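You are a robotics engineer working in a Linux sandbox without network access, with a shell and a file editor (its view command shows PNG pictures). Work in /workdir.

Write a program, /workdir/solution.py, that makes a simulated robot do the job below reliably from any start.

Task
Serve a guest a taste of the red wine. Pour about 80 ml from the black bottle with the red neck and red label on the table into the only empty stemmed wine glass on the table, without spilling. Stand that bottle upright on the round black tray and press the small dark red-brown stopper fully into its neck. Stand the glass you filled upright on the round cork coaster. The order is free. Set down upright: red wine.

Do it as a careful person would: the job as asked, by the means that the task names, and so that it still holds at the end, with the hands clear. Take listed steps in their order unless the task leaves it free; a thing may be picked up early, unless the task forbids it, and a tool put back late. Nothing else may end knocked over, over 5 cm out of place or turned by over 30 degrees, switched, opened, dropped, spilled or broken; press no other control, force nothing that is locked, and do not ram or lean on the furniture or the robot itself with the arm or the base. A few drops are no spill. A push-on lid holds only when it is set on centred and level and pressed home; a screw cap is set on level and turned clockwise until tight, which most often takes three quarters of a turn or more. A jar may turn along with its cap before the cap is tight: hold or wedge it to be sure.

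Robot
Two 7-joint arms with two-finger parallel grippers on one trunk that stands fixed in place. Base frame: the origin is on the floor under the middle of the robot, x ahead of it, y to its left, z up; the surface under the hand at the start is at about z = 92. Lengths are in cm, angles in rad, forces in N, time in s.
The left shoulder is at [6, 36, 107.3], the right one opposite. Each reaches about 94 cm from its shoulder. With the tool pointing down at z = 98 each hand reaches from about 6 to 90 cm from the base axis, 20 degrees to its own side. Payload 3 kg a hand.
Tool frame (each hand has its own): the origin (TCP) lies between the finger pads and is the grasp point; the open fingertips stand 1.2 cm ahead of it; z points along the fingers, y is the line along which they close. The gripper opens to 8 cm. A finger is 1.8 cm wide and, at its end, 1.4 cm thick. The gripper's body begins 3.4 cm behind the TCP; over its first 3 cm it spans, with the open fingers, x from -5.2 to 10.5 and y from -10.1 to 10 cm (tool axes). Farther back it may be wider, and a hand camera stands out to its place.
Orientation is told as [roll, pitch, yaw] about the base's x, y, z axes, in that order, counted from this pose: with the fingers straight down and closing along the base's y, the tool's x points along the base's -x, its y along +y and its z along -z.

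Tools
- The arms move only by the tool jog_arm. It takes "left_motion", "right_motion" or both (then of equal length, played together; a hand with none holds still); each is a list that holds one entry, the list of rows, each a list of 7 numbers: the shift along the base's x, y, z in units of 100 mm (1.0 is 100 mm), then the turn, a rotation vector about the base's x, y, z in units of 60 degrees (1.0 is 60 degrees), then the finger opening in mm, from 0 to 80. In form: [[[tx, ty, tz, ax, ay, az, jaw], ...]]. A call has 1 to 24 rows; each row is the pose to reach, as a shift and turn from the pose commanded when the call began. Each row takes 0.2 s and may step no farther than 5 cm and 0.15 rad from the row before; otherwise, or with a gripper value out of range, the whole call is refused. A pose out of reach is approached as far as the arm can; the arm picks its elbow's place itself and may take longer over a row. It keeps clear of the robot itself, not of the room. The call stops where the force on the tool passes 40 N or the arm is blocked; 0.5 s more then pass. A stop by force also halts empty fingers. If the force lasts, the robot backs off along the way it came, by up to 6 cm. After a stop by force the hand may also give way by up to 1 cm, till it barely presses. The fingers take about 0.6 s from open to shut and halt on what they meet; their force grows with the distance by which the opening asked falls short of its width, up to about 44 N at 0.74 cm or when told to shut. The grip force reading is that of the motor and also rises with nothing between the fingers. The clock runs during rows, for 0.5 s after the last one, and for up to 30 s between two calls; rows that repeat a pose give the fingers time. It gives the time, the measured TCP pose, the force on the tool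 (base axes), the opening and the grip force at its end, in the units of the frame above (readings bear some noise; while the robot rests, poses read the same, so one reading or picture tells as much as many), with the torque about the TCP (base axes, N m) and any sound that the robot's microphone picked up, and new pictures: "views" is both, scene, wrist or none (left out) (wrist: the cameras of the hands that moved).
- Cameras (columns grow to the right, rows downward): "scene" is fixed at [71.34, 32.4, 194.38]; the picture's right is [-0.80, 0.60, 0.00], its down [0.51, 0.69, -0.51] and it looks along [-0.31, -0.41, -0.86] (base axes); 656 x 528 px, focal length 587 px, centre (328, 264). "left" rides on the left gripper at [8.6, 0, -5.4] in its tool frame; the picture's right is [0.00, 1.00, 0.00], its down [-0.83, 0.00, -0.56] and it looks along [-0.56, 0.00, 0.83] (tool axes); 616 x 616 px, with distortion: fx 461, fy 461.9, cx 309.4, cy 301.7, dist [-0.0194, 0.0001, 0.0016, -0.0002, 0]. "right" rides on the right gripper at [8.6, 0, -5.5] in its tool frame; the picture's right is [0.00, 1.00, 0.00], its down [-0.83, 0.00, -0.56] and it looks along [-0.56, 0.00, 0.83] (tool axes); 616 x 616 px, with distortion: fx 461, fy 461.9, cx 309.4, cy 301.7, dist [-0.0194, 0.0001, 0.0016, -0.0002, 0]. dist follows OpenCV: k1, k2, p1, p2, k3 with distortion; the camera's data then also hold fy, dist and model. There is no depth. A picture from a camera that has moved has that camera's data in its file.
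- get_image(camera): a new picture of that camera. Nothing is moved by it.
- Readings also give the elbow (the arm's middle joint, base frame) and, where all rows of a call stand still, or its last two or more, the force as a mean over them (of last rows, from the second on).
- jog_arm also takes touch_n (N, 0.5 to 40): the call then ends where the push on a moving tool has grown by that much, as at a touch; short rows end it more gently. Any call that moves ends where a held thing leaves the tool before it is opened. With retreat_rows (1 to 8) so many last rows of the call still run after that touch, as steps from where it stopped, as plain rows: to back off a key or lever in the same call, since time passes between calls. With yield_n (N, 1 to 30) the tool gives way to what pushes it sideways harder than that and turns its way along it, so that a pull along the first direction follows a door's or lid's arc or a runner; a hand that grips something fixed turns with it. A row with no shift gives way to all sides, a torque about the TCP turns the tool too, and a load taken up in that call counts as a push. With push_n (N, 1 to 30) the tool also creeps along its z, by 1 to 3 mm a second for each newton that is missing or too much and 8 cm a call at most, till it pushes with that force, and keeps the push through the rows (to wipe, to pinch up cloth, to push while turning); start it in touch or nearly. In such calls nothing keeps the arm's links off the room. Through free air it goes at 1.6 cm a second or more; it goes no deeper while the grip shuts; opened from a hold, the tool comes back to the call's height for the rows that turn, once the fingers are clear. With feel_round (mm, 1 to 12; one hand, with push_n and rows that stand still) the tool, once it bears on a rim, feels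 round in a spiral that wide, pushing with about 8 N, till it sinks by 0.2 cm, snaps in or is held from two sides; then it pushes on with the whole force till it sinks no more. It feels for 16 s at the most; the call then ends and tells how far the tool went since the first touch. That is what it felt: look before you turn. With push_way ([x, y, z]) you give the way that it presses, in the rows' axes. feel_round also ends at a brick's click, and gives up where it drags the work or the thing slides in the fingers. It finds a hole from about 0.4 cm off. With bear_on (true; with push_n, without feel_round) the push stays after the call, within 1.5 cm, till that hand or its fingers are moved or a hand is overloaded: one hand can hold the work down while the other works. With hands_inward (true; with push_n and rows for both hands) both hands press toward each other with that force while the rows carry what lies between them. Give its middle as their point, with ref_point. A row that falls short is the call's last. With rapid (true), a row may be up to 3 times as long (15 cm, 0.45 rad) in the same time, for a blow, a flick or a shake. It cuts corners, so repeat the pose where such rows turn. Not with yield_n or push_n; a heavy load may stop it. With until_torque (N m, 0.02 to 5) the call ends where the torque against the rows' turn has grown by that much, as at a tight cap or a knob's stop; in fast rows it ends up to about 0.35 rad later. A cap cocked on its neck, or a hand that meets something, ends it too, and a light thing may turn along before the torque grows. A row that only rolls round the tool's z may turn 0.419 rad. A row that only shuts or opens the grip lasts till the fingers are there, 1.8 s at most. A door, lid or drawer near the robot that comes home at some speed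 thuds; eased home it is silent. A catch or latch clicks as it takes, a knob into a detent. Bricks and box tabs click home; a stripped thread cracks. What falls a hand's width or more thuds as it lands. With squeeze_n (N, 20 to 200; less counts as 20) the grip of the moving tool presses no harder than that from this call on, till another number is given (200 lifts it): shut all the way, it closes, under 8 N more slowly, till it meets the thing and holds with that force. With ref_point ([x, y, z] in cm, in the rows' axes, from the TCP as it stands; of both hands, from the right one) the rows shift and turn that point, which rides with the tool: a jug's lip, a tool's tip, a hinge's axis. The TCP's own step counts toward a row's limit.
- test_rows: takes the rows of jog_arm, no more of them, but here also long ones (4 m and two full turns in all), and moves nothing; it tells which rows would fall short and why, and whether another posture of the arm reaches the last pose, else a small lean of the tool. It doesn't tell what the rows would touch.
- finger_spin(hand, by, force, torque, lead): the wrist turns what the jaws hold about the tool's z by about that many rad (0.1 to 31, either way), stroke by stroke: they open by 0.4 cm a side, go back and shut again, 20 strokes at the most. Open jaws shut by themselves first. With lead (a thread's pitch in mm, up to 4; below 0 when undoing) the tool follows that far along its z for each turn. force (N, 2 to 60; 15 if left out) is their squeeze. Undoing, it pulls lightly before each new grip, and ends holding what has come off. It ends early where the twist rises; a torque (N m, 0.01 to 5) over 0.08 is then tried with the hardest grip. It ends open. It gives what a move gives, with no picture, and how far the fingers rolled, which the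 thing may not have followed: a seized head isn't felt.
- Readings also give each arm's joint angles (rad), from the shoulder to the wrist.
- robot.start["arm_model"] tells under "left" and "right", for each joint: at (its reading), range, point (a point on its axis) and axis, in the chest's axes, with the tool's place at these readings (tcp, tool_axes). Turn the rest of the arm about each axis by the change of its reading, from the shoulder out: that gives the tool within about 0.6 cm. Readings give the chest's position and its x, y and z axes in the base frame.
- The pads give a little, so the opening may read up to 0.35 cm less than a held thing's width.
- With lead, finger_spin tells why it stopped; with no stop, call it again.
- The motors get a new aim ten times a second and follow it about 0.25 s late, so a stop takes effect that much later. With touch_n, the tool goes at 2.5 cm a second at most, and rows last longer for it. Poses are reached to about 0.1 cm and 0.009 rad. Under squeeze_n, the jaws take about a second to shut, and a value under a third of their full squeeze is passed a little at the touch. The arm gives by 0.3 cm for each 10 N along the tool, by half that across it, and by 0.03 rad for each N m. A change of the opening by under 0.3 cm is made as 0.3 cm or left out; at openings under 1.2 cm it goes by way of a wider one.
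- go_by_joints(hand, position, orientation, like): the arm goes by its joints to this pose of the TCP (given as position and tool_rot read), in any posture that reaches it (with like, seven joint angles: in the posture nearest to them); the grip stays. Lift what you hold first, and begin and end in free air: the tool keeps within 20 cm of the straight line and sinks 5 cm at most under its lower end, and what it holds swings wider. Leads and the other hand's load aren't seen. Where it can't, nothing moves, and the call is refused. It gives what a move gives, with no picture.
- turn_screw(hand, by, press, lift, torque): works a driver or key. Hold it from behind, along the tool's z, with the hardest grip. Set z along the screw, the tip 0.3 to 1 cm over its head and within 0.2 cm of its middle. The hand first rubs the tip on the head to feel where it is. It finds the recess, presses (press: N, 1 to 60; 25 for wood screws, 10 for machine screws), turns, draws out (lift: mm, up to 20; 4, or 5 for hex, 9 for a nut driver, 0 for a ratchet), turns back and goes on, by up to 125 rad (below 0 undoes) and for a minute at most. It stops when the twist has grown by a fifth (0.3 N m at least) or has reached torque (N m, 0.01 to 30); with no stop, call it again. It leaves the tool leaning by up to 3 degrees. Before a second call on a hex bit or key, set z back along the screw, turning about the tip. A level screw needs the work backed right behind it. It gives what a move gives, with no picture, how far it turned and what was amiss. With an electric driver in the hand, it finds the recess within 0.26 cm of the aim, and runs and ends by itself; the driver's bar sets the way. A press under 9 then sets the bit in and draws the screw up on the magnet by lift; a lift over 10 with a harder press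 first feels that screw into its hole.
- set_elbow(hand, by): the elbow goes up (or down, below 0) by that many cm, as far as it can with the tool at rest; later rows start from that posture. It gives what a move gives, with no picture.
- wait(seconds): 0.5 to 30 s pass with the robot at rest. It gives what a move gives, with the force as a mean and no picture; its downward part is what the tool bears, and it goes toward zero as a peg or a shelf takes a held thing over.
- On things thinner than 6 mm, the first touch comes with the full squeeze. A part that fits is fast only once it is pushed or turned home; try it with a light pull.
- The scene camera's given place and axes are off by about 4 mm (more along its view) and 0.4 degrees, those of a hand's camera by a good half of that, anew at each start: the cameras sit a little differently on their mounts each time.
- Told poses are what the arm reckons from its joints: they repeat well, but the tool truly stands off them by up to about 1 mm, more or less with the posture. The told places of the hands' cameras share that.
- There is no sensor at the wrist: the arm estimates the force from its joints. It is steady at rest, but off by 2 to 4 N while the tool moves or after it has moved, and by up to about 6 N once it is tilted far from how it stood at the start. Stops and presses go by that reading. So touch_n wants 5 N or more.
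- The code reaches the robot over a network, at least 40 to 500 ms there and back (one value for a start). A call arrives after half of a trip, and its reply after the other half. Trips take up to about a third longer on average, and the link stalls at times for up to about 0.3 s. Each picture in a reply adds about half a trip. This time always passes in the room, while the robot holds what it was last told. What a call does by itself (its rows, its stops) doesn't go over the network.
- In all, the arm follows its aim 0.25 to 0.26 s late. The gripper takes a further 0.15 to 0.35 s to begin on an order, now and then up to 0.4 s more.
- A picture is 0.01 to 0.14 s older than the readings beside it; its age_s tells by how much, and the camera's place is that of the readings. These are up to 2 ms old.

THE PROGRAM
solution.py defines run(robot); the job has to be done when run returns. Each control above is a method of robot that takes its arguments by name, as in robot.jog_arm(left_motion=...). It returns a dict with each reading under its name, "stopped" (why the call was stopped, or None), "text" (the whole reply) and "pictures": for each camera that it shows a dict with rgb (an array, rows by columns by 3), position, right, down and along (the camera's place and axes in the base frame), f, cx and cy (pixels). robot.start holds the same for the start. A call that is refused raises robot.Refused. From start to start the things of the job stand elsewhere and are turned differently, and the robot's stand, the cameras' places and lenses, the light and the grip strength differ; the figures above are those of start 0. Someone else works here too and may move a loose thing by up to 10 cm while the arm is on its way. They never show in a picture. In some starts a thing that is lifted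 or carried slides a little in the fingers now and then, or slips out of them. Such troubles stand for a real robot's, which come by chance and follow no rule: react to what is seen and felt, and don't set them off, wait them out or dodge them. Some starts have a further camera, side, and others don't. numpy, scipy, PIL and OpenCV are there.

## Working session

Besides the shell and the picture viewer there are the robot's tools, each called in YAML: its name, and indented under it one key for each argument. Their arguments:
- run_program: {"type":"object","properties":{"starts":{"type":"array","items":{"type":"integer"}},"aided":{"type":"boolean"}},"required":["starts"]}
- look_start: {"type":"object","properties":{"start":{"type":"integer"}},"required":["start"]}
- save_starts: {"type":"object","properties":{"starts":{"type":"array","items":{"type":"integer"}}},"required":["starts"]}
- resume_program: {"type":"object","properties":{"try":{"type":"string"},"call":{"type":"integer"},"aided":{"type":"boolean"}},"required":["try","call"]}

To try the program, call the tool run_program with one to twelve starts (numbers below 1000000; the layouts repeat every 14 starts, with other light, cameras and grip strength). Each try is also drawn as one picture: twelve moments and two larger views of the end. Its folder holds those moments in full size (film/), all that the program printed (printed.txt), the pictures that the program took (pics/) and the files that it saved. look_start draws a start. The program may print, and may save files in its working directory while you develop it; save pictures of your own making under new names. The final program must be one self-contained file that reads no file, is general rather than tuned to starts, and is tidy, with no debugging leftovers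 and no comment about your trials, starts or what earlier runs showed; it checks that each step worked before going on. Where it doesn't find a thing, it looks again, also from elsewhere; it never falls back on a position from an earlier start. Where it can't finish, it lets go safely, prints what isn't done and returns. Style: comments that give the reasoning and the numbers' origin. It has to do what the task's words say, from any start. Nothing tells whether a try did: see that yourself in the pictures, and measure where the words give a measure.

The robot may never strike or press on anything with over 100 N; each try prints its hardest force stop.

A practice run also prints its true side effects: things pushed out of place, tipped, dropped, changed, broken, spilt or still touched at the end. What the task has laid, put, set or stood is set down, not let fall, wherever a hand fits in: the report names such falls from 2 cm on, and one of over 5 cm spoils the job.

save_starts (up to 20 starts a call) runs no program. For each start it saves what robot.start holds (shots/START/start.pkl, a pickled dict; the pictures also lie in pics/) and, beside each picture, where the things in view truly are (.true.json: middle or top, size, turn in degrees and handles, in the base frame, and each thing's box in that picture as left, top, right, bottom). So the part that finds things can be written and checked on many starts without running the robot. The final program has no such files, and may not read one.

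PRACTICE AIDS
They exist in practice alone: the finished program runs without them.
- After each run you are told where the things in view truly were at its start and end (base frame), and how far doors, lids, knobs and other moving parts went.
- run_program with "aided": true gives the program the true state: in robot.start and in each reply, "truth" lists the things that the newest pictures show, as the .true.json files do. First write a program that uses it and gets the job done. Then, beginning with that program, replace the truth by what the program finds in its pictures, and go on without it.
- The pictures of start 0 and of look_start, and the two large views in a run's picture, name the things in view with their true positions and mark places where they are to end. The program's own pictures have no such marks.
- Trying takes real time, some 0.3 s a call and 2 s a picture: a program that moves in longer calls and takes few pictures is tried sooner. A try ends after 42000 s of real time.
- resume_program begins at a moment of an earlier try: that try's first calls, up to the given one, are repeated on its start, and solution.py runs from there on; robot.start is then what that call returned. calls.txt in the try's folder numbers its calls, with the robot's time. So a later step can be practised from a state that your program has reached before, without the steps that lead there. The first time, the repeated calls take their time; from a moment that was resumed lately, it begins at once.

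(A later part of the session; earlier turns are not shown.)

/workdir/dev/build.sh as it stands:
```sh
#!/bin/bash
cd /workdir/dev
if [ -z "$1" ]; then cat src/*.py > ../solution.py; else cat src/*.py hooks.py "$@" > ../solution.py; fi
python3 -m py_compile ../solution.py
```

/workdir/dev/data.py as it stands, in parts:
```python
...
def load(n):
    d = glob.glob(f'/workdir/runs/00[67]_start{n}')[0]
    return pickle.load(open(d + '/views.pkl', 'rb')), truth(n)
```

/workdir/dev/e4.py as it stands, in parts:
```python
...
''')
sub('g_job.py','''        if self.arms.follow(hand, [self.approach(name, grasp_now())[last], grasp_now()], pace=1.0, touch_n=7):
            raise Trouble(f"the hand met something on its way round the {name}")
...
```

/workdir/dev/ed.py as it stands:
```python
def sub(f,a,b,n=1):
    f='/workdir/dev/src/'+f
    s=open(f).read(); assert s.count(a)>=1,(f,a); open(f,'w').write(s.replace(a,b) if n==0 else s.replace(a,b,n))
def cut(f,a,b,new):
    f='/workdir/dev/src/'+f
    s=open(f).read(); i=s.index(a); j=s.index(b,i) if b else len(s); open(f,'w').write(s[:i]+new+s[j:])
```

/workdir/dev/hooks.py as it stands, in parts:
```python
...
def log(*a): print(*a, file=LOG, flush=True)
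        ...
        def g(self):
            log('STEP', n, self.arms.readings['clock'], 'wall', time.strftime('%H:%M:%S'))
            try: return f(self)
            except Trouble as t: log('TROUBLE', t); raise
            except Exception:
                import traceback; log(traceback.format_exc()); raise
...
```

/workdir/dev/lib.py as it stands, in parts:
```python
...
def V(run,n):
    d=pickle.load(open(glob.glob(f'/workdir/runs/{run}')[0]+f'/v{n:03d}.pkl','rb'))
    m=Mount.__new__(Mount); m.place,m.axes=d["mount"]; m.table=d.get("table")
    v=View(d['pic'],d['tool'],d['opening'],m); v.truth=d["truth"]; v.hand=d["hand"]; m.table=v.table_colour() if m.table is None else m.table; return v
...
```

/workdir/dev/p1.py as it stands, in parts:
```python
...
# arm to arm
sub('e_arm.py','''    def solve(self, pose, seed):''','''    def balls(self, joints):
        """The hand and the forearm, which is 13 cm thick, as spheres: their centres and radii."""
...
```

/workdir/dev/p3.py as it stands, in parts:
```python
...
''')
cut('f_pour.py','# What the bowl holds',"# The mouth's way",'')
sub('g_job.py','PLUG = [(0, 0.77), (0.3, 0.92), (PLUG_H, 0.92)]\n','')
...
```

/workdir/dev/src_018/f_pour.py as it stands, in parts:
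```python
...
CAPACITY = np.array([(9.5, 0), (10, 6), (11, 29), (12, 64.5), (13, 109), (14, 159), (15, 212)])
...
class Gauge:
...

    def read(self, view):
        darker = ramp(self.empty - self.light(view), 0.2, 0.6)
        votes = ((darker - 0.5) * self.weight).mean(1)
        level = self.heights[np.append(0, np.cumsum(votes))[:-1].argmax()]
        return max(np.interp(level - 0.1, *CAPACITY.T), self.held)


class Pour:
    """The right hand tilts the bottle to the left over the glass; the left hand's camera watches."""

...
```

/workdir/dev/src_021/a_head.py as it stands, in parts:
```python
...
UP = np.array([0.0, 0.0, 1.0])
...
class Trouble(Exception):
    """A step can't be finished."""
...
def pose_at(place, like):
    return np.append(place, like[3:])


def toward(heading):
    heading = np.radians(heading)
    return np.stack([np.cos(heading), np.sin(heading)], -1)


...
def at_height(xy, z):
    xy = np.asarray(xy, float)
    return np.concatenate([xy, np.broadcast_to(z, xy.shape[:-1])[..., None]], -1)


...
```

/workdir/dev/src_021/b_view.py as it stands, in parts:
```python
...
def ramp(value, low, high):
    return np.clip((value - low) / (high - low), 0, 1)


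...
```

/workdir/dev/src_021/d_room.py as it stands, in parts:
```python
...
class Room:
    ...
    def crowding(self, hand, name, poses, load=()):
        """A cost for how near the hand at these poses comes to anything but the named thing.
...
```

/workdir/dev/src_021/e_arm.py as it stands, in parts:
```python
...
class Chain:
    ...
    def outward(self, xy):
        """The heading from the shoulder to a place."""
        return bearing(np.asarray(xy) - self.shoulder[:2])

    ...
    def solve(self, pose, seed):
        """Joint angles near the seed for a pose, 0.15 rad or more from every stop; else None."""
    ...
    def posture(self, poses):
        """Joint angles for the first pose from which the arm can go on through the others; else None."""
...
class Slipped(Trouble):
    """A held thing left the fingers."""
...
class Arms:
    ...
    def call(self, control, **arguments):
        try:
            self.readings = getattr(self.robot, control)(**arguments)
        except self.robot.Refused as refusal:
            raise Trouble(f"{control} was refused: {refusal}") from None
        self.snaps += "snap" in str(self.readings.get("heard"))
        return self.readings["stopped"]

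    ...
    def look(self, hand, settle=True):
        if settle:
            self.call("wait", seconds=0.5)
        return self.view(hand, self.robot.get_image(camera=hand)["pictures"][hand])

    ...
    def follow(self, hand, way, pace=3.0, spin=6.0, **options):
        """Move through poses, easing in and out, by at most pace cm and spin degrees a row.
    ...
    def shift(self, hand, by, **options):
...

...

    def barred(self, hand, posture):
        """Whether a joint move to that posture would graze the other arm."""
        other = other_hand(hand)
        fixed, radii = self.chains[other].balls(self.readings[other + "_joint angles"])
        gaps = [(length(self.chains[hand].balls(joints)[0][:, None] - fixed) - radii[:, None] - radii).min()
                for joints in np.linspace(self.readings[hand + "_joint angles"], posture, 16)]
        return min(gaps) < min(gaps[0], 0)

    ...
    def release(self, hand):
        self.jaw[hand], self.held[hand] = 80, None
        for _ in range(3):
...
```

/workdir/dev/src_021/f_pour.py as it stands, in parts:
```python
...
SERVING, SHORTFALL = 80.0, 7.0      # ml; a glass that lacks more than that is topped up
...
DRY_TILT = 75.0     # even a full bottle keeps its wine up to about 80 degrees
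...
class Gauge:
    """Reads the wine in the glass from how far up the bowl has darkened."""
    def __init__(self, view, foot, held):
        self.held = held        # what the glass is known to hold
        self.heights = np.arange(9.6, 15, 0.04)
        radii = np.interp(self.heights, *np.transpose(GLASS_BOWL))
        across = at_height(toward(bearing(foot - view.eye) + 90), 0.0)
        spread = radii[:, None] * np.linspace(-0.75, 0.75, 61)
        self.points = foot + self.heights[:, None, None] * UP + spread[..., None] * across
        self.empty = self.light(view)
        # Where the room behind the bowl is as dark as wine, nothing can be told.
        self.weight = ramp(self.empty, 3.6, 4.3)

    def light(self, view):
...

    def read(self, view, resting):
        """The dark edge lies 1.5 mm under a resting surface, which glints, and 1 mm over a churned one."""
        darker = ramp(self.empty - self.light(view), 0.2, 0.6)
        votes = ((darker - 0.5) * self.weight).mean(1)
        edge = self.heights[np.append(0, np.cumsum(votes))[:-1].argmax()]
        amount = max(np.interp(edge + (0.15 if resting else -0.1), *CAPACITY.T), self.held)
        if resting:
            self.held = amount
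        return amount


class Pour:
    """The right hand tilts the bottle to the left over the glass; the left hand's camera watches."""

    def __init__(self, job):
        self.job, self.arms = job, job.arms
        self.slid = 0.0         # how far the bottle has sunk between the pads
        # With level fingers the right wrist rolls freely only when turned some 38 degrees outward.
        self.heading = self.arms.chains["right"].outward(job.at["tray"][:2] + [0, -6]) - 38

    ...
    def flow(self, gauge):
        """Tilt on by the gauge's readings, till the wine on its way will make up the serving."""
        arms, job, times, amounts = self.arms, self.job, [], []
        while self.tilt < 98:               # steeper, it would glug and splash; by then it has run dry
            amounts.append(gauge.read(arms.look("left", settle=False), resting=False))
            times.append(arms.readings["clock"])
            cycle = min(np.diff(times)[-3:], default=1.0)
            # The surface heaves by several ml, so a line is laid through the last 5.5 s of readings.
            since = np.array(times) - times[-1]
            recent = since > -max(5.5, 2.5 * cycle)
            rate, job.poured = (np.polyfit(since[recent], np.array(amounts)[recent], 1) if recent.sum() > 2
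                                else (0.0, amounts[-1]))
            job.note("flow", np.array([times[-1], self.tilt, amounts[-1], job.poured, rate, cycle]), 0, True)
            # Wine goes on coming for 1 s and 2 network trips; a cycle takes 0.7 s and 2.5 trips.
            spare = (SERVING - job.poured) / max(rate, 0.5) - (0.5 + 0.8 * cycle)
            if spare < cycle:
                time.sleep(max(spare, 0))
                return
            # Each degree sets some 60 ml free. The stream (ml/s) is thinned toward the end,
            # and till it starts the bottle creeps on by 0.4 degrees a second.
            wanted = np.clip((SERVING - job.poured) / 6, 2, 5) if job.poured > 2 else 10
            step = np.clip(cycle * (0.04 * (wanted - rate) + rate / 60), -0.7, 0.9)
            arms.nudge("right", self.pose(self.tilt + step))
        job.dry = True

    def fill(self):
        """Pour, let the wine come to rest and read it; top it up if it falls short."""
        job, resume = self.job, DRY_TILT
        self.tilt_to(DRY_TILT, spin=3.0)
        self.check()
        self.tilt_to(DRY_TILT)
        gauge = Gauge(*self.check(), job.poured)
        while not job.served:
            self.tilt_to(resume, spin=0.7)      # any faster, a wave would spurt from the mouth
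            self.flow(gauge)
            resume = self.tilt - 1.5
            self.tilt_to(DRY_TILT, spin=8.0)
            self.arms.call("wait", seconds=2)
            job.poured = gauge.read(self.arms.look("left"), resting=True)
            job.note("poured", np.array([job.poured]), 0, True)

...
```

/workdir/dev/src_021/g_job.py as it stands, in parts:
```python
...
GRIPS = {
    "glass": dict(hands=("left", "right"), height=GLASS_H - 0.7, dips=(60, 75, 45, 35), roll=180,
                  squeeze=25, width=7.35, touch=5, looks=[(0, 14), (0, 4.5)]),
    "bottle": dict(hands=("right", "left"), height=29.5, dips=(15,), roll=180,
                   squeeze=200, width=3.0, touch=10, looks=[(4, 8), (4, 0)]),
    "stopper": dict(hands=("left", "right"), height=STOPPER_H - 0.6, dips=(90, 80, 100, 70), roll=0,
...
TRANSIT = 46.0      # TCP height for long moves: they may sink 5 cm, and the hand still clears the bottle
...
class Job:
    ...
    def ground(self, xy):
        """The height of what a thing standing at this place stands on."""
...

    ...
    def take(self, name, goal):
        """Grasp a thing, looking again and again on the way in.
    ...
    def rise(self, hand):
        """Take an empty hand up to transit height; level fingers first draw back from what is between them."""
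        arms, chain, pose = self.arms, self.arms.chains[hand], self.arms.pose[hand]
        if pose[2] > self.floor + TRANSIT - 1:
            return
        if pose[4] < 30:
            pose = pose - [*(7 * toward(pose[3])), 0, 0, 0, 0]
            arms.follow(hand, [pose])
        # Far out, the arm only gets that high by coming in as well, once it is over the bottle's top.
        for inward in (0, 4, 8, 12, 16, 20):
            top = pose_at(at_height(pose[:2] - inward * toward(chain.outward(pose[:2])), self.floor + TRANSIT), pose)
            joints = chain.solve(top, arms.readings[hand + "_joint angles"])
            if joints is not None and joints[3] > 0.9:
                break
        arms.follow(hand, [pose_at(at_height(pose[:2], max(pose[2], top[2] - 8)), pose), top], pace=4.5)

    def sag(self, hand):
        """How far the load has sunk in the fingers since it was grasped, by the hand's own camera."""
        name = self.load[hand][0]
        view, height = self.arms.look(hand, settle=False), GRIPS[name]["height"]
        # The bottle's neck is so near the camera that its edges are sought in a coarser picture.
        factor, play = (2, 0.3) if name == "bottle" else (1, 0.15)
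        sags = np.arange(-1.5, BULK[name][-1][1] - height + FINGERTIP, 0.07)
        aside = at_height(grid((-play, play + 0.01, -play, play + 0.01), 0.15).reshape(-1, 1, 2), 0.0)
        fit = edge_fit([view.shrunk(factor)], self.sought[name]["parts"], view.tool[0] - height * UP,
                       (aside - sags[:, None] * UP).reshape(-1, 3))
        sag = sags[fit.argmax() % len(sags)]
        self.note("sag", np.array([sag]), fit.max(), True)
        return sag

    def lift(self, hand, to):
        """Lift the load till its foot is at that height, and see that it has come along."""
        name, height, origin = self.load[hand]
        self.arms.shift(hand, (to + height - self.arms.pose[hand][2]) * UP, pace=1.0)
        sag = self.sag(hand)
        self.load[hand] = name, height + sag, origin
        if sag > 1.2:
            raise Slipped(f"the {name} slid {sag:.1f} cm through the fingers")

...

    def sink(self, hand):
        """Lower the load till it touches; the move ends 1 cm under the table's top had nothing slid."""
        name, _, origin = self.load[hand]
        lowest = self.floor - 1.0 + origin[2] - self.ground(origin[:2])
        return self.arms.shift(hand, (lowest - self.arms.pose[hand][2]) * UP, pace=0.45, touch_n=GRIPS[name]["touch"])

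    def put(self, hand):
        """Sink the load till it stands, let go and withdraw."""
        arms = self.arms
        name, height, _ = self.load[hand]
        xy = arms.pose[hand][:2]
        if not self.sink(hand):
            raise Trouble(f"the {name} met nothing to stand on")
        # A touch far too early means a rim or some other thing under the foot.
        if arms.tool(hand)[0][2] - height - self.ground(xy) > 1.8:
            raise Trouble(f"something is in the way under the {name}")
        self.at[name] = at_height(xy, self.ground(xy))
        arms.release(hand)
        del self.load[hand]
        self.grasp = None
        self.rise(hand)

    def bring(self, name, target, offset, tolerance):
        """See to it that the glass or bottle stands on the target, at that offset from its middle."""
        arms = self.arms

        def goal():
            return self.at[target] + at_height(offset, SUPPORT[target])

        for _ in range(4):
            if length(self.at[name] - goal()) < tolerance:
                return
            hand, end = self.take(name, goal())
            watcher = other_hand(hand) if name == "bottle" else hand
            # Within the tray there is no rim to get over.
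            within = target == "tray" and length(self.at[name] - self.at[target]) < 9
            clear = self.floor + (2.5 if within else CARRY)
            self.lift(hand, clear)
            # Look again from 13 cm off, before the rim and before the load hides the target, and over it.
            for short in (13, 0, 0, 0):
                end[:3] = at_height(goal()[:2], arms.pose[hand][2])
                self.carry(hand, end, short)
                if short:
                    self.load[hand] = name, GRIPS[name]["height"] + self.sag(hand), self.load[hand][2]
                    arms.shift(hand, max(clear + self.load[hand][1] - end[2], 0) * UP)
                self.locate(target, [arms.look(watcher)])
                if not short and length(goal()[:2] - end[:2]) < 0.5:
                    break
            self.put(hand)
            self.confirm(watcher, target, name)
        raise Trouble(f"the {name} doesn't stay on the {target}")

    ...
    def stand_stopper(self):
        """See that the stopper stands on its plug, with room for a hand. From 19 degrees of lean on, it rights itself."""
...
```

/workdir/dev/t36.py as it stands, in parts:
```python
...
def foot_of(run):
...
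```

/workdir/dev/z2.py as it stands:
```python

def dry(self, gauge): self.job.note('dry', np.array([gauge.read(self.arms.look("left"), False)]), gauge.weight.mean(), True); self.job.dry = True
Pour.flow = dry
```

View /workdir/dev/o.png

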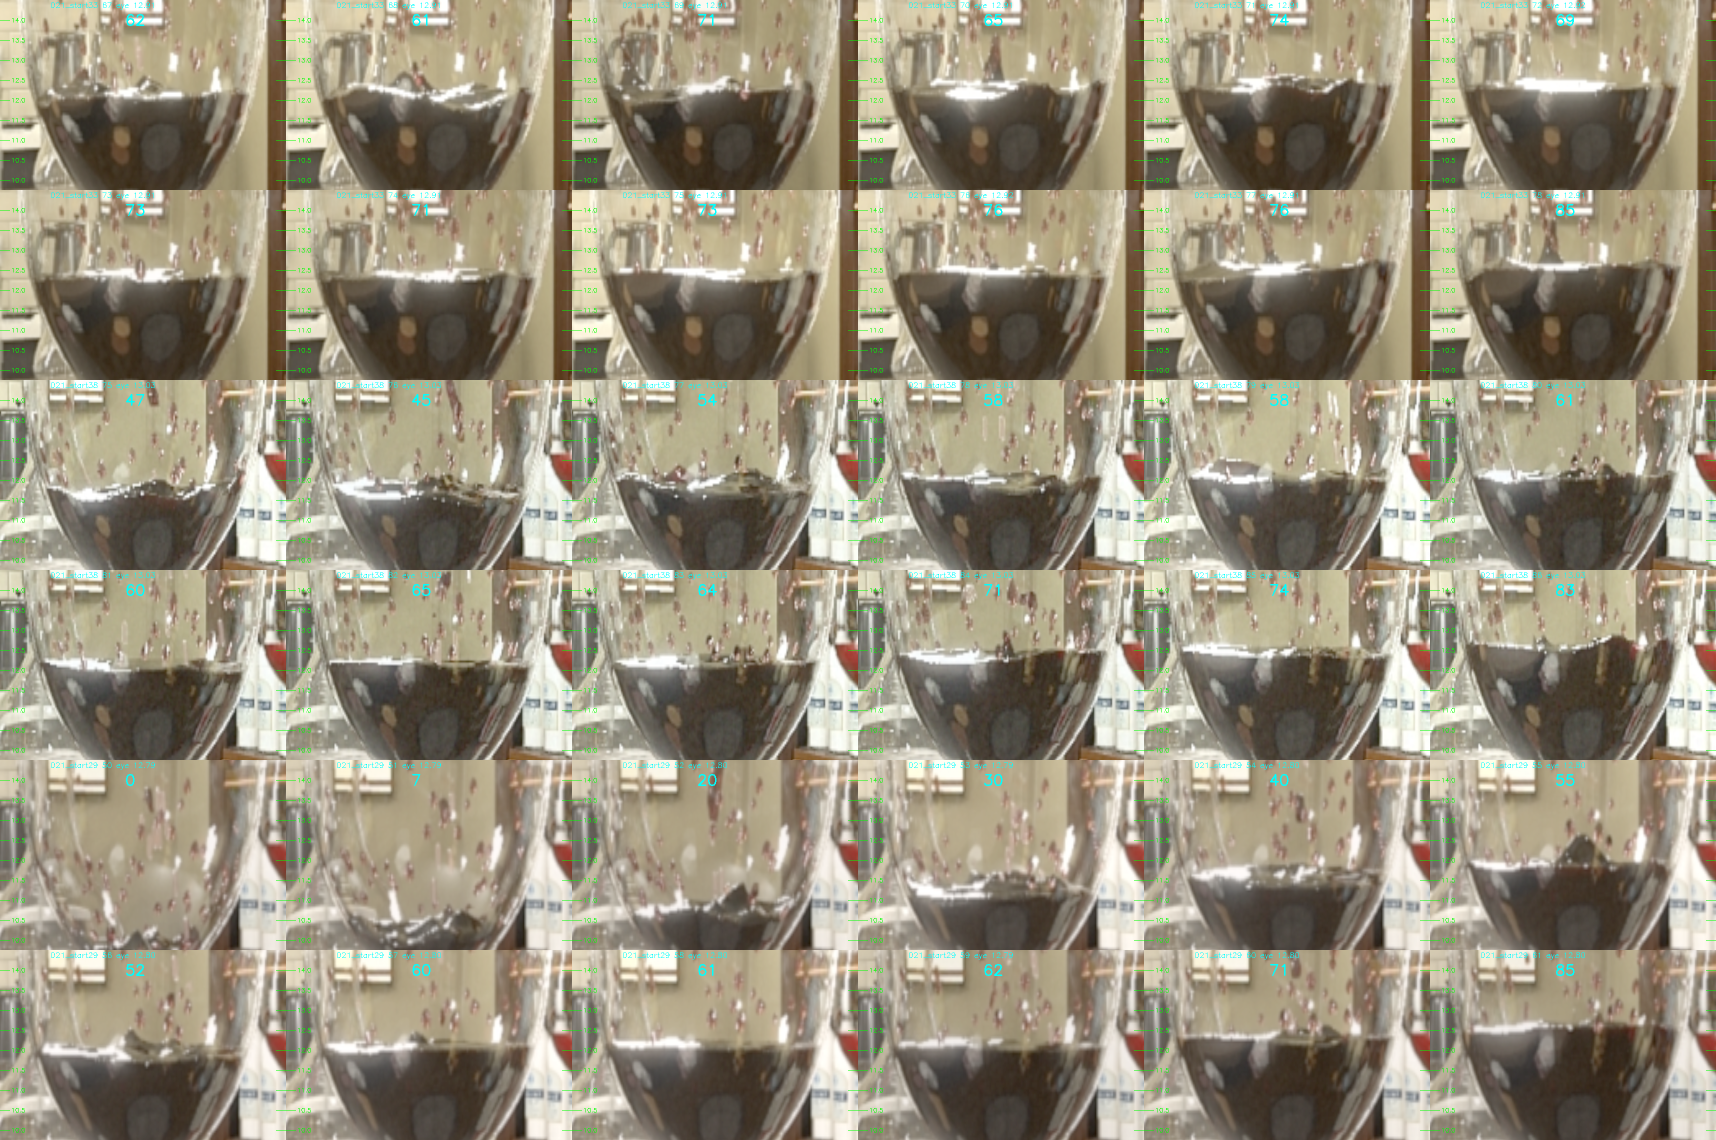

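```bash
cd /workdir/dev; cat > e5.py <<'E'
from ed import *
cut('f_pour.py','    def read(self, view, resting):','class Pour:','''    def read(self, view):
        """The surface glints, so the dark edge lies 1.5 mm under it."""
        darker = ramp(self.empty - self.light(view), 0.2, 0.6)
        votes = ((darker - 0.5) * self.weight).mean(1)
        edge = self.heights[np.append(0, np.cumsum(votes))[:-1].argmax()]
        return max(np.interp(edge + 0.15, *CAPACITY.T), self.held)


''')
sub('f_pour.py','gauge.read(arms.look("left", settle=False), resting=False)','gauge.read(arms.look("left", settle=False))')
sub('f_pour.py','''            # Wine goes on coming for 1 s and 2 network trips; a cycle takes 0.7 s and 2.5 trips.
            spare = (SERVING - job.poured) / max(rate, 0.5) - (0.5 + 0.8 * cycle)
''','''            # Wine goes on coming for about 1.5 cycles, but the stream heaps the surface up by one cycle's worth.
            spare = (SERVING - job.poured) / max(rate, 0.5) - 0.5 * cycle
''')
sub('f_pour.py','if job.poured > 2 else 10','if job.poured > 5 else 10')
sub('f_pour.py','job.poured = gauge.read(self.arms.look("left"), resting=True)','job.poured = gauge.held = gauge.read(self.arms.look("left"))')
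sub('f_pour.py','job, resume = self.job, DRY_TILT\n','job, resume = self.job, DRY_TILT + 4\n')
cut('g_job.py','        # Far out, the arm only gets that high','    def sag(self','''        # Far out, the arm only gets that high by coming in as well, once it is over the bottle's
        # top or as high as it gets there.
        inward, top = -toward(arms.chains[hand].outward(pose[:2])), self.floor + TRANSIT
        knees = [pose_at(at_height(pose[:2], z), pose) for z in np.arange(top - 8, pose[2], -2)] + [pose]
        tops = [pose_at(at_height(pose[:2] + by * inward, top), pose) for by in range(0, 24, 4)]
        arms.follow(hand, [arms.first_in_reach(hand, knees, 0.7), arms.first_in_reach(hand, tops, 0.9)], pace=4.5)

''')
sub('g_job.py','arms, chain, pose = self.arms, self.arms.chains[hand], self.arms.pose[hand]','arms, pose = self.arms, self.arms.pose[hand]')
sub('e_arm.py','    def barred(self','''    def first_in_reach(self, hand, poses, bend):
        """The first pose that leaves the elbow bent by that many rad; else the last."""
        for pose in poses:
            joints = self.chains[hand].solve(pose, self.readings[hand + "_joint angles"])
            if joints is not None and joints[3] > bend:
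                break
        return pose

    def barred(self''')
cut('g_job.py','    def sink(self, hand):','        self.at[name] = at_height(xy, self.ground(xy))\n        arms.release','''    def sink(self, hand):
        """Lower the load till it touches. Returns how high its foot then is; None if it met nothing."""
        arms, (name, height, origin) = self.arms, self.load[hand]
        lowest = self.floor - 1.0 + origin[2] - self.ground(origin[:2])     # 1 cm too low, had nothing slid
        proud = np.inf
        # The force estimate may jump as the arm sets off, so an early touch has to come twice.
        for _ in range(3):
            if not arms.shift(hand, (lowest - arms.pose[hand][2]) * UP, pace=0.45, touch_n=GRIPS[name]["touch"]):
                return None
            before, proud = proud, arms.pose[hand][2] - height - self.ground(arms.pose[hand][:2])
            if proud < 0.5 or before - proud < 0.2:
                break
        return proud

    def put(self, hand):
        """Sink the load till it stands, let go and withdraw."""
        arms, name = self.arms, self.load[hand][0]
        xy, proud = arms.pose[hand][:2], self.sink(hand)
        if proud is None:
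            raise Trouble(f"the {name} met nothing to stand on")
        if proud > 1.8:                     # the tray's rim stands 2 cm over its floor
            raise Trouble(f"something is in the way under the {name}")
''')
sub('g_job.py','''        sag = self.sag(hand)
        self.load''','''        sag = max(self.sag(hand), 0)
        self.load''')
sub('g_job.py','GRIPS[name]["height"] + self.sag(hand), self.load[hand][2]','GRIPS[name]["height"] + max(self.sag(hand), 0), self.load[hand][2]')
E
python3 e5.py; sed -i 's/gauge.read(self.arms.look("left"), False)/gauge.read(self.arms.look("left"))/' z2.py; grep -n 'read(' z*.py; cat > t58.py <<'E'
# readings of the new gauge before any wine runs
from t36 import *
for n in (28,29,30,32,33,34,36,37,38,39,40,41):
    run=f'021_start{n}'; L=open(f'../runs/{run}/log.txt').read(); k,foot=foot_of(run); g=Gauge(V(run,k),foot,0)
    print(n,' '.join('%.0f'%g.read(V(run,int(k))) for k,s in re.findall(r'v(\d+) flow \[([^\]]*)\]',L)))
E
python3 t58.py
```

```text
z2.py:2:def dry(self, gauge): self.job.note('dry', np.array([gauge.read(self.arms.look("left"))]), gauge.weight.mean(), True); self.job.dry = True
28 3 3 3 3 3 3 3 3 3 3 3 3 3 3 3 3 3 3 3 3 8 9 29 49 47 49 50 73 71
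29 3 3 3 3 3 3 3 3 3 3 3 3 3 3 3 3 3 3 3 3 13 26 39 49 64 61 69 71 73 82 96
30 3 3 3 3 3 3 3 3 3 3 3 3 3 3 3 3 3 3 3 3 3 3 3 3 3 3 5 6 23 12 33 16 24 50 34 40 51 53 63 66 71 77 64 82 84 80 85 82
32 3 3 3 3 3 3 3 3 3 3 3 3 3 3 3 3 3 3 3 3 3 4 20 36 43 41 51 54 60 75 89
33 3 3 3 3 3 3 3 3 3 3 3 3 3 3 3 3 3 3 3 3 3 3 3 3 3 5 6 16 31 36 44 54 60 64 68 69 73 71 82 77 85 80 84 82 84 87 87 94
34 3 3 3 3 3 3 3 3 3 3 3 3 3 3 3 3 3 3 3 3 3 3 3 3 3 3 3 3 3 3 3 3 3 3 3 3 20 26 23 36 41 43 47 43 51 57 60 61 68 61 75 82 93
36 3 3 3 3 3 3 3 3 3 3 3 3 3 3 3 3 3 3 3 3 3 3 3 3 3 3 3 3 3 5 9 19 17 26 34 43 60 56 66 60 60 63 63 66 73 77 85 84
37 3 3 3 3 3 3 3 3 3 3 3 3 3 3 3 3 3 3 3 3 3 3 3 3 3 3 3 3 3 16 26 27 28 43 50 56 57 60 63 63 66 77 78 85
38 3 3 3 3 3 3 3 3 3 3 3 3 3 3 3 3 3 3 3 3 3 3 3 3 3 3 3 3 3 3 3 3 3 3 9 3 8 24 20 23 36 43 50 54 56 54 63 68 68 71 69 77 75 82 85 96
39 3 3 3 3 3 3 3 3 3 3 3 3 3 3 3 3 3 3 3 3 3 3 3 3 3 3 3 3 3 4 14 28 31 30 43 44 47 50 57 57 61 61 71 75 77 80 94
40 3 3 3 3 3 3 3 3 3 3 3 3 3 3 3 3 3 3 3 3 3 3 3 3 3 3 3 3 3 19 29 15 18 21 33 47 43 54 58 69 75
41 3 3 3 3 3 3 3 3 3 3 3 3 3 3 3 3 20 49 51 54 73 77
```

```bash
cd /workdir/dev; python3 - <<'E'
from ed import *
sub('f_pour.py','np.arange(9.6, 15, 0.04)','np.arange(9.35, 15, 0.04)')
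sub('f_pour.py','if job.poured > 5 else 10','if job.poured > 4 else 10')
E
python3 t58.py | cut -c1-200 | sed -E 's/( 0){5,}/ .../'
cat > z4.py <<'E'

# lay the stopper down in random ways and have it stood up again
def knock(self, rng):
    arms = self.arms
    self.stand_stopper()
    hand, end = self.take('stopper', self.at['stopper'])
    self.lift(hand, self.floor + 6)
    p = arms.pose[hand].copy()
    way = self.at['tray'][:2] - p[:2]
    for _ in range(200):
        q = p + [*(rng.uniform(-4, 4, 2) + way * rng.choice([0, .2, .55, .6])), 0, 0, 0, 0]
        r = q + [0, 0, 0, 0, rng.choice([-1, 1]) * rng.uniform(24, 36), 0]
        if q[0] > 30 and max(self.room.crowding(hand, 'stopper', a[None])[0] for a in (q, r, (p + q) / 2)) < 9 and arms.chains[hand].posture([p, q, r]) is not None: break
    else: q = p; r = p - [0, 0, 0, 0, 25, 0]
    arms.follow(hand, [q, r])
    arms.release(hand); arms.call('wait', seconds=2)
    arms.follow(hand, [q])
    log('KNOCKED')
    raise Slipped('test')
_stopper = Job.stopper
def stopper(self):
    rng = self.__dict__.setdefault('rng', np.random.default_rng(int(abs(self.at['tray'].sum()) * 1000)))
    if self.__dict__.setdefault('knocks', 0) < 2:
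        self.knocks += 1
        knock(self, rng)
    _stopper(self)
Job.stopper = stopper
def norun(self): self.job.dry = True
Pour.run = norun
E
./build.sh z4.py
```

```text
28 ... 7 9 29 48 47 48 50 73 71
29 ... 3 13 26 38 48 64 61 69 71 73 81 96
30 ... 6 24 12 33 16 24 50 34 40 52 52 62 65 71 76 65 83 85 80 85 81
32 ... 4 20 35 42 41 51 55 60 74 89
33 ... 1 5 6 16 31 35 44 54 60 64 69 69 73 71 81 76 85 80 83 83 83 87 87 96
34 ... 21 27 23 37 42 42 47 42 51 57 60 61 67 62 76 83 92
36 ... 2 0 0 0 5 9 18 17 26 34 42 60 55 65 60 60 64 62 65 73 78 85 83
37 ... 17 26 28 28 42 50 55 57 61 62 64 65 76 80 87
38 ... 9 0 8 25 21 24 37 44 50 54 55 54 62 69 67 71 69 78 74 81 85 96
39 ... 4 14 28 31 31 44 44 47 50 57 57 61 61 71 76 78 80 94
40 ... 18 30 16 17 21 33 47 42 54 60 71 74
41 ... 21 48 51 54 73 76
```

run_program:
  starts: [0,1,4,5,7,9,11,12]
  aided: true

```text
start 0: the program ran to its end; ended at 553 s after 331 calls; force stops 0; side effects: none; picture: runs/022_start0/film.png
truly, at the start (base frame, cm): red wine bottle middle [71.6, -8.0, 108.6], turned -160.0 degrees; white wine glass middle [73.3, 3.6, 102.6], turned -91.0 degrees; round tray middle [50.3, 2.2, 93.2], turned -88.0 degrees; coaster middle [27.5, -27.7, 92.3], turned 16.0 degrees
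truly, at the end (base frame, cm): red wine bottle middle [50.6, 2.2, 109.0], turned -145.0 degrees; white wine glass middle [27.5, -27.7, 103.2], turned -107.0 degrees; round tray middle [50.3, 2.2, 93.2], turned -88.0 degrees; coaster middle [27.5, -27.7, 92.3], turned 16.0 degrees
Trouble: test.
Trouble: no hand can bring the stopper to its place.
Trouble: no hand can bring the stopper to its place.
Trouble: no hand can bring the stopper to its place.
Trouble: no hand can bring the stopper to its place.
Trouble: no hand can bring the stopper to its place.
Trouble: no hand can bring the stopper to its place.
Not done: pouring 80 ml (the glass holds 0 ml).
Not done: pressing the stopper in.

start 1: the program ran to its end; ended at 420 s after 246 calls; force stops 0; side effects: none; picture: runs/022_start1/film.png
truly, at the start (base frame, cm): red wine bottle middle [69.3, -14.4, 108.6], turned 117.0 degrees; white wine glass middle [75.7, 21.6, 102.6], turned 25.0 degrees; round tray middle [53.2, 8.0, 93.2], turned -90.0 degrees; coaster middle [32.8, -33.7, 92.3], turned 66.0 degrees; red wine stopper middle [32.0, 12.0, 93.7], turned -90.0 degrees
truly, at the end (base frame, cm): red wine bottle middle [53.8, 7.8, 109.0], turned 148.0 degrees; white wine glass middle [33.0, -33.8, 103.2], turned -3.0 degrees; round tray middle [53.2, 8.0, 93.2], turned -90.0 degrees; coaster middle [32.8, -33.7, 92.3], turned 65.0 degrees
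Trouble: test.
Trouble: test.
Not done: pouring 80 ml (the glass holds 0 ml).

start 4: the program ran to its end; ended at 1198 s after 651 calls; force stops 0; side effects: red bottle tipped; sparkling cork on the floor; spilled 501 ml or g; sparkling cork was pushed out of place; something was spilt; picture: runs/022_start4/film.png
truly, at the start (base frame, cm): red wine bottle middle [75.7, -30.0, 108.6], turned 93.0 degrees; white wine glass middle [66.1, -11.9, 102.6], turned -97.0 degrees; round tray middle [52.1, 13.6, 93.2], turned -7.0 degrees; coaster middle [32.8, -25.3, 92.3], turned 139.0 degrees
truly, at the end (base frame, cm): red wine bottle middle [74.6, 20.9, 96.4], turned 85.0 degrees; white wine glass middle [32.5, -25.8, 103.2], turned -84.0 degrees; round tray middle [52.0, 13.6, 93.2], turned -7.0 degrees; coaster middle [32.8, -25.3, 92.3], turned 139.0 degrees; red wine glass middle [83.5, 47.1, 102.8], turned -90.0 degrees; champagne flute middle [88.5, 38.6, 102.8], turned -90.0 degrees; champagne flute middle [91.0, 30.6, 102.8], turned -90.0 degrees; sparkling wine bottle middle [88.0, 23.4, 107.2], turned -90.0 degrees
Trouble: the glass isn't to be seen where it was.
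Trouble: test.
Trouble: the hand met something on its way round the stopper.
Trouble: the bottle wasn't found.
Trouble: the bottle wasn't found.
Trouble: the bottle isn't to be seen under the hand.
Trouble: the bottle keeps moving.
Trouble: the bottle isn't to be seen under the hand.
Trouble: the bottle keeps moving.
Trouble: the bottle keeps moving.
Trouble: the bottle isn't to be seen under the hand.
Trouble: the bottle isn't to be seen under the hand.
Trouble: the bottle keeps moving.
Not done: pouring 80 ml (the glass holds 0 ml).
Not done: standing the bottle on the tray.
Not done: pressing the stopper in.

start 5: the program ran to its end; ended at 516 s after 318 calls; force stops 0; side effects: none; picture: runs/022_start5/film.png
truly, at the start (base frame, cm): red wine bottle middle [86.4, -24.0, 108.6], turned 18.0 degrees; white wine glass middle [76.3, 19.1, 102.6], turned -9.0 degrees; round tray middle [53.3, 13.0, 93.2], turned -90.0 degrees; coaster middle [29.8, 5.0, 92.3], turned -130.0 degrees
truly, at the end (base frame, cm): red wine bottle middle [52.9, 13.0, 109.0], turned 70.0 degrees; white wine glass middle [29.8, 5.0, 103.2], turned 12.0 degrees; round tray middle [53.3, 13.0, 93.2], turned -90.0 degrees; coaster middle [29.8, 5.0, 92.3], turned -130.0 degrees
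Trouble: test.
Trouble: no hand can bring the stopper to its place.
Trouble: the stopper isn't to be seen under the hand.
Trouble: the stopper isn't to be seen under the hand.
Trouble: the stopper isn't to be seen under the hand.
Trouble: the stopper isn't to be seen under the hand.
Trouble: the stopper isn't to be seen under the hand.
Not done: pouring 80 ml (the glass holds 0 ml).
Not done: pressing the stopper in.

start 7: the program ran to its end; ended at 404 s after 249 calls; force stops 0; side effects: none; picture: runs/022_start7/film.png
truly, at the start (base frame, cm): red wine bottle middle [86.1, -34.3, 108.6], turned -3.0 degrees; white wine glass middle [63.9, -18.6, 102.6], turned -98.0 degrees; round tray middle [61.6, 7.7, 93.2], turned -92.0 degrees; coaster middle [37.1, -27.6, 92.3], turned -89.0 degrees
truly, at the end (base frame, cm): red wine bottle middle [61.5, 7.6, 109.0], turned 51.0 degrees; white wine glass middle [37.1, -27.4, 103.2], turned -43.0 degrees; round tray middle [61.6, 7.7, 93.2], turned -92.0 degrees; coaster middle [37.1, -27.6, 92.3], turned -89.0 degrees
Trouble: test.
Trouble: test.
Not done: pouring 80 ml (the glass holds 0 ml).

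start 9: the program ran to its end; ended at 482 s after 245 calls; force stops 0; side effects: none; picture: runs/022_start9/film.png
truly, at the start (base frame, cm): red wine bottle middle [85.0, -11.7, 108.6], turned 113.0 degrees; white wine glass middle [77.7, 14.5, 102.6], turned -5.0 degrees; round tray middle [55.3, 20.0, 93.2], turned 94.0 degrees; coaster middle [30.2, 4.6, 92.3], turned -132.0 degrees
truly, at the end (base frame, cm): red wine bottle middle [55.5, 20.3, 109.0], turned 145.0 degrees; white wine glass middle [30.2, 4.5, 103.2], turned 20.0 degrees; round tray middle [55.3, 20.0, 93.2], turned 94.0 degrees; coaster middle [30.2, 4.6, 92.3], turned -132.0 degrees; red wine stopper middle [55.5, 20.3, 125.6], turned 155.0 degrees
Trouble: test.
Trouble: test.
Not done: pouring 80 ml (the glass holds 0 ml).

start 11: the program ran to its end; ended at 956 s after 430 calls; force stops 0; side effects: none; picture: runs/022_start11/film.png
truly, at the start (base frame, cm): red wine bottle middle [74.7, -23.2, 108.6], turned 151.0 degrees; white wine glass middle [81.2, 1.8, 102.6], turned -96.0 degrees; round tray middle [57.8, 10.2, 93.2], turned -103.0 degrees; coaster middle [32.0, -33.2, 92.3], turned 31.0 degrees
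truly, at the end (base frame, cm): red wine bottle middle [57.8, 10.3, 109.0], turned -177.0 degrees; white wine glass middle [31.8, -33.1, 103.2], turned -81.0 degrees; round tray middle [57.8, 10.2, 93.2], turned -104.0 degrees; coaster middle [32.0, -33.2, 92.3], turned 31.0 degrees
Trouble: test.
Trouble: test.
Trouble: the stopper isn't to be seen under the hand.
Trouble: the stopper isn't to be seen under the hand.
Trouble: the stopper isn't to be seen under the hand.
Trouble: the stopper isn't to be seen under the hand.
Trouble: the stopper isn't to be seen under the hand.
Trouble: the stopper isn't to be seen under the hand.
Not done: pouring 80 ml (the glass holds 0 ml).
Not done: pressing the stopper in.

start 12: the program ran to its end; ended at 432 s after 250 calls; force stops 0; side effects: none; picture: runs/022_start12/film.png
truly, at the start (base frame, cm): red wine bottle middle [55.4, -7.1, 108.6], turned 81.0 degrees; white wine glass middle [74.4, 17.9, 102.6], turned 101.0 degrees; round tray middle [51.1, 14.4, 93.2], turned -87.0 degrees; coaster middle [28.1, -17.6, 92.3], turned -154.0 degrees; dark chocolate middle [52.1, -19.9, 93.3], turned 109.0 degrees; dark chocolate middle [50.9, -22.9, 93.3], turned -157.0 degrees; dark chocolate middle [55.1, -21.1, 93.3], turned 23.0 degrees; small dish middle [53.0, -22.0, 93.0], turned -90.0 degrees
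truly, at the end (base frame, cm): red wine bottle middle [51.1, 14.5, 109.0], turned 99.0 degrees; white wine glass middle [28.1, -17.9, 103.2], turned 77.0 degrees; round tray middle [51.1, 14.4, 93.2], turned -87.0 degrees; coaster middle [28.1, -17.6, 92.3], turned -154.0 degrees
Trouble: test.
Trouble: test.
Not done: pouring 80 ml (the glass holds 0 ml).
```

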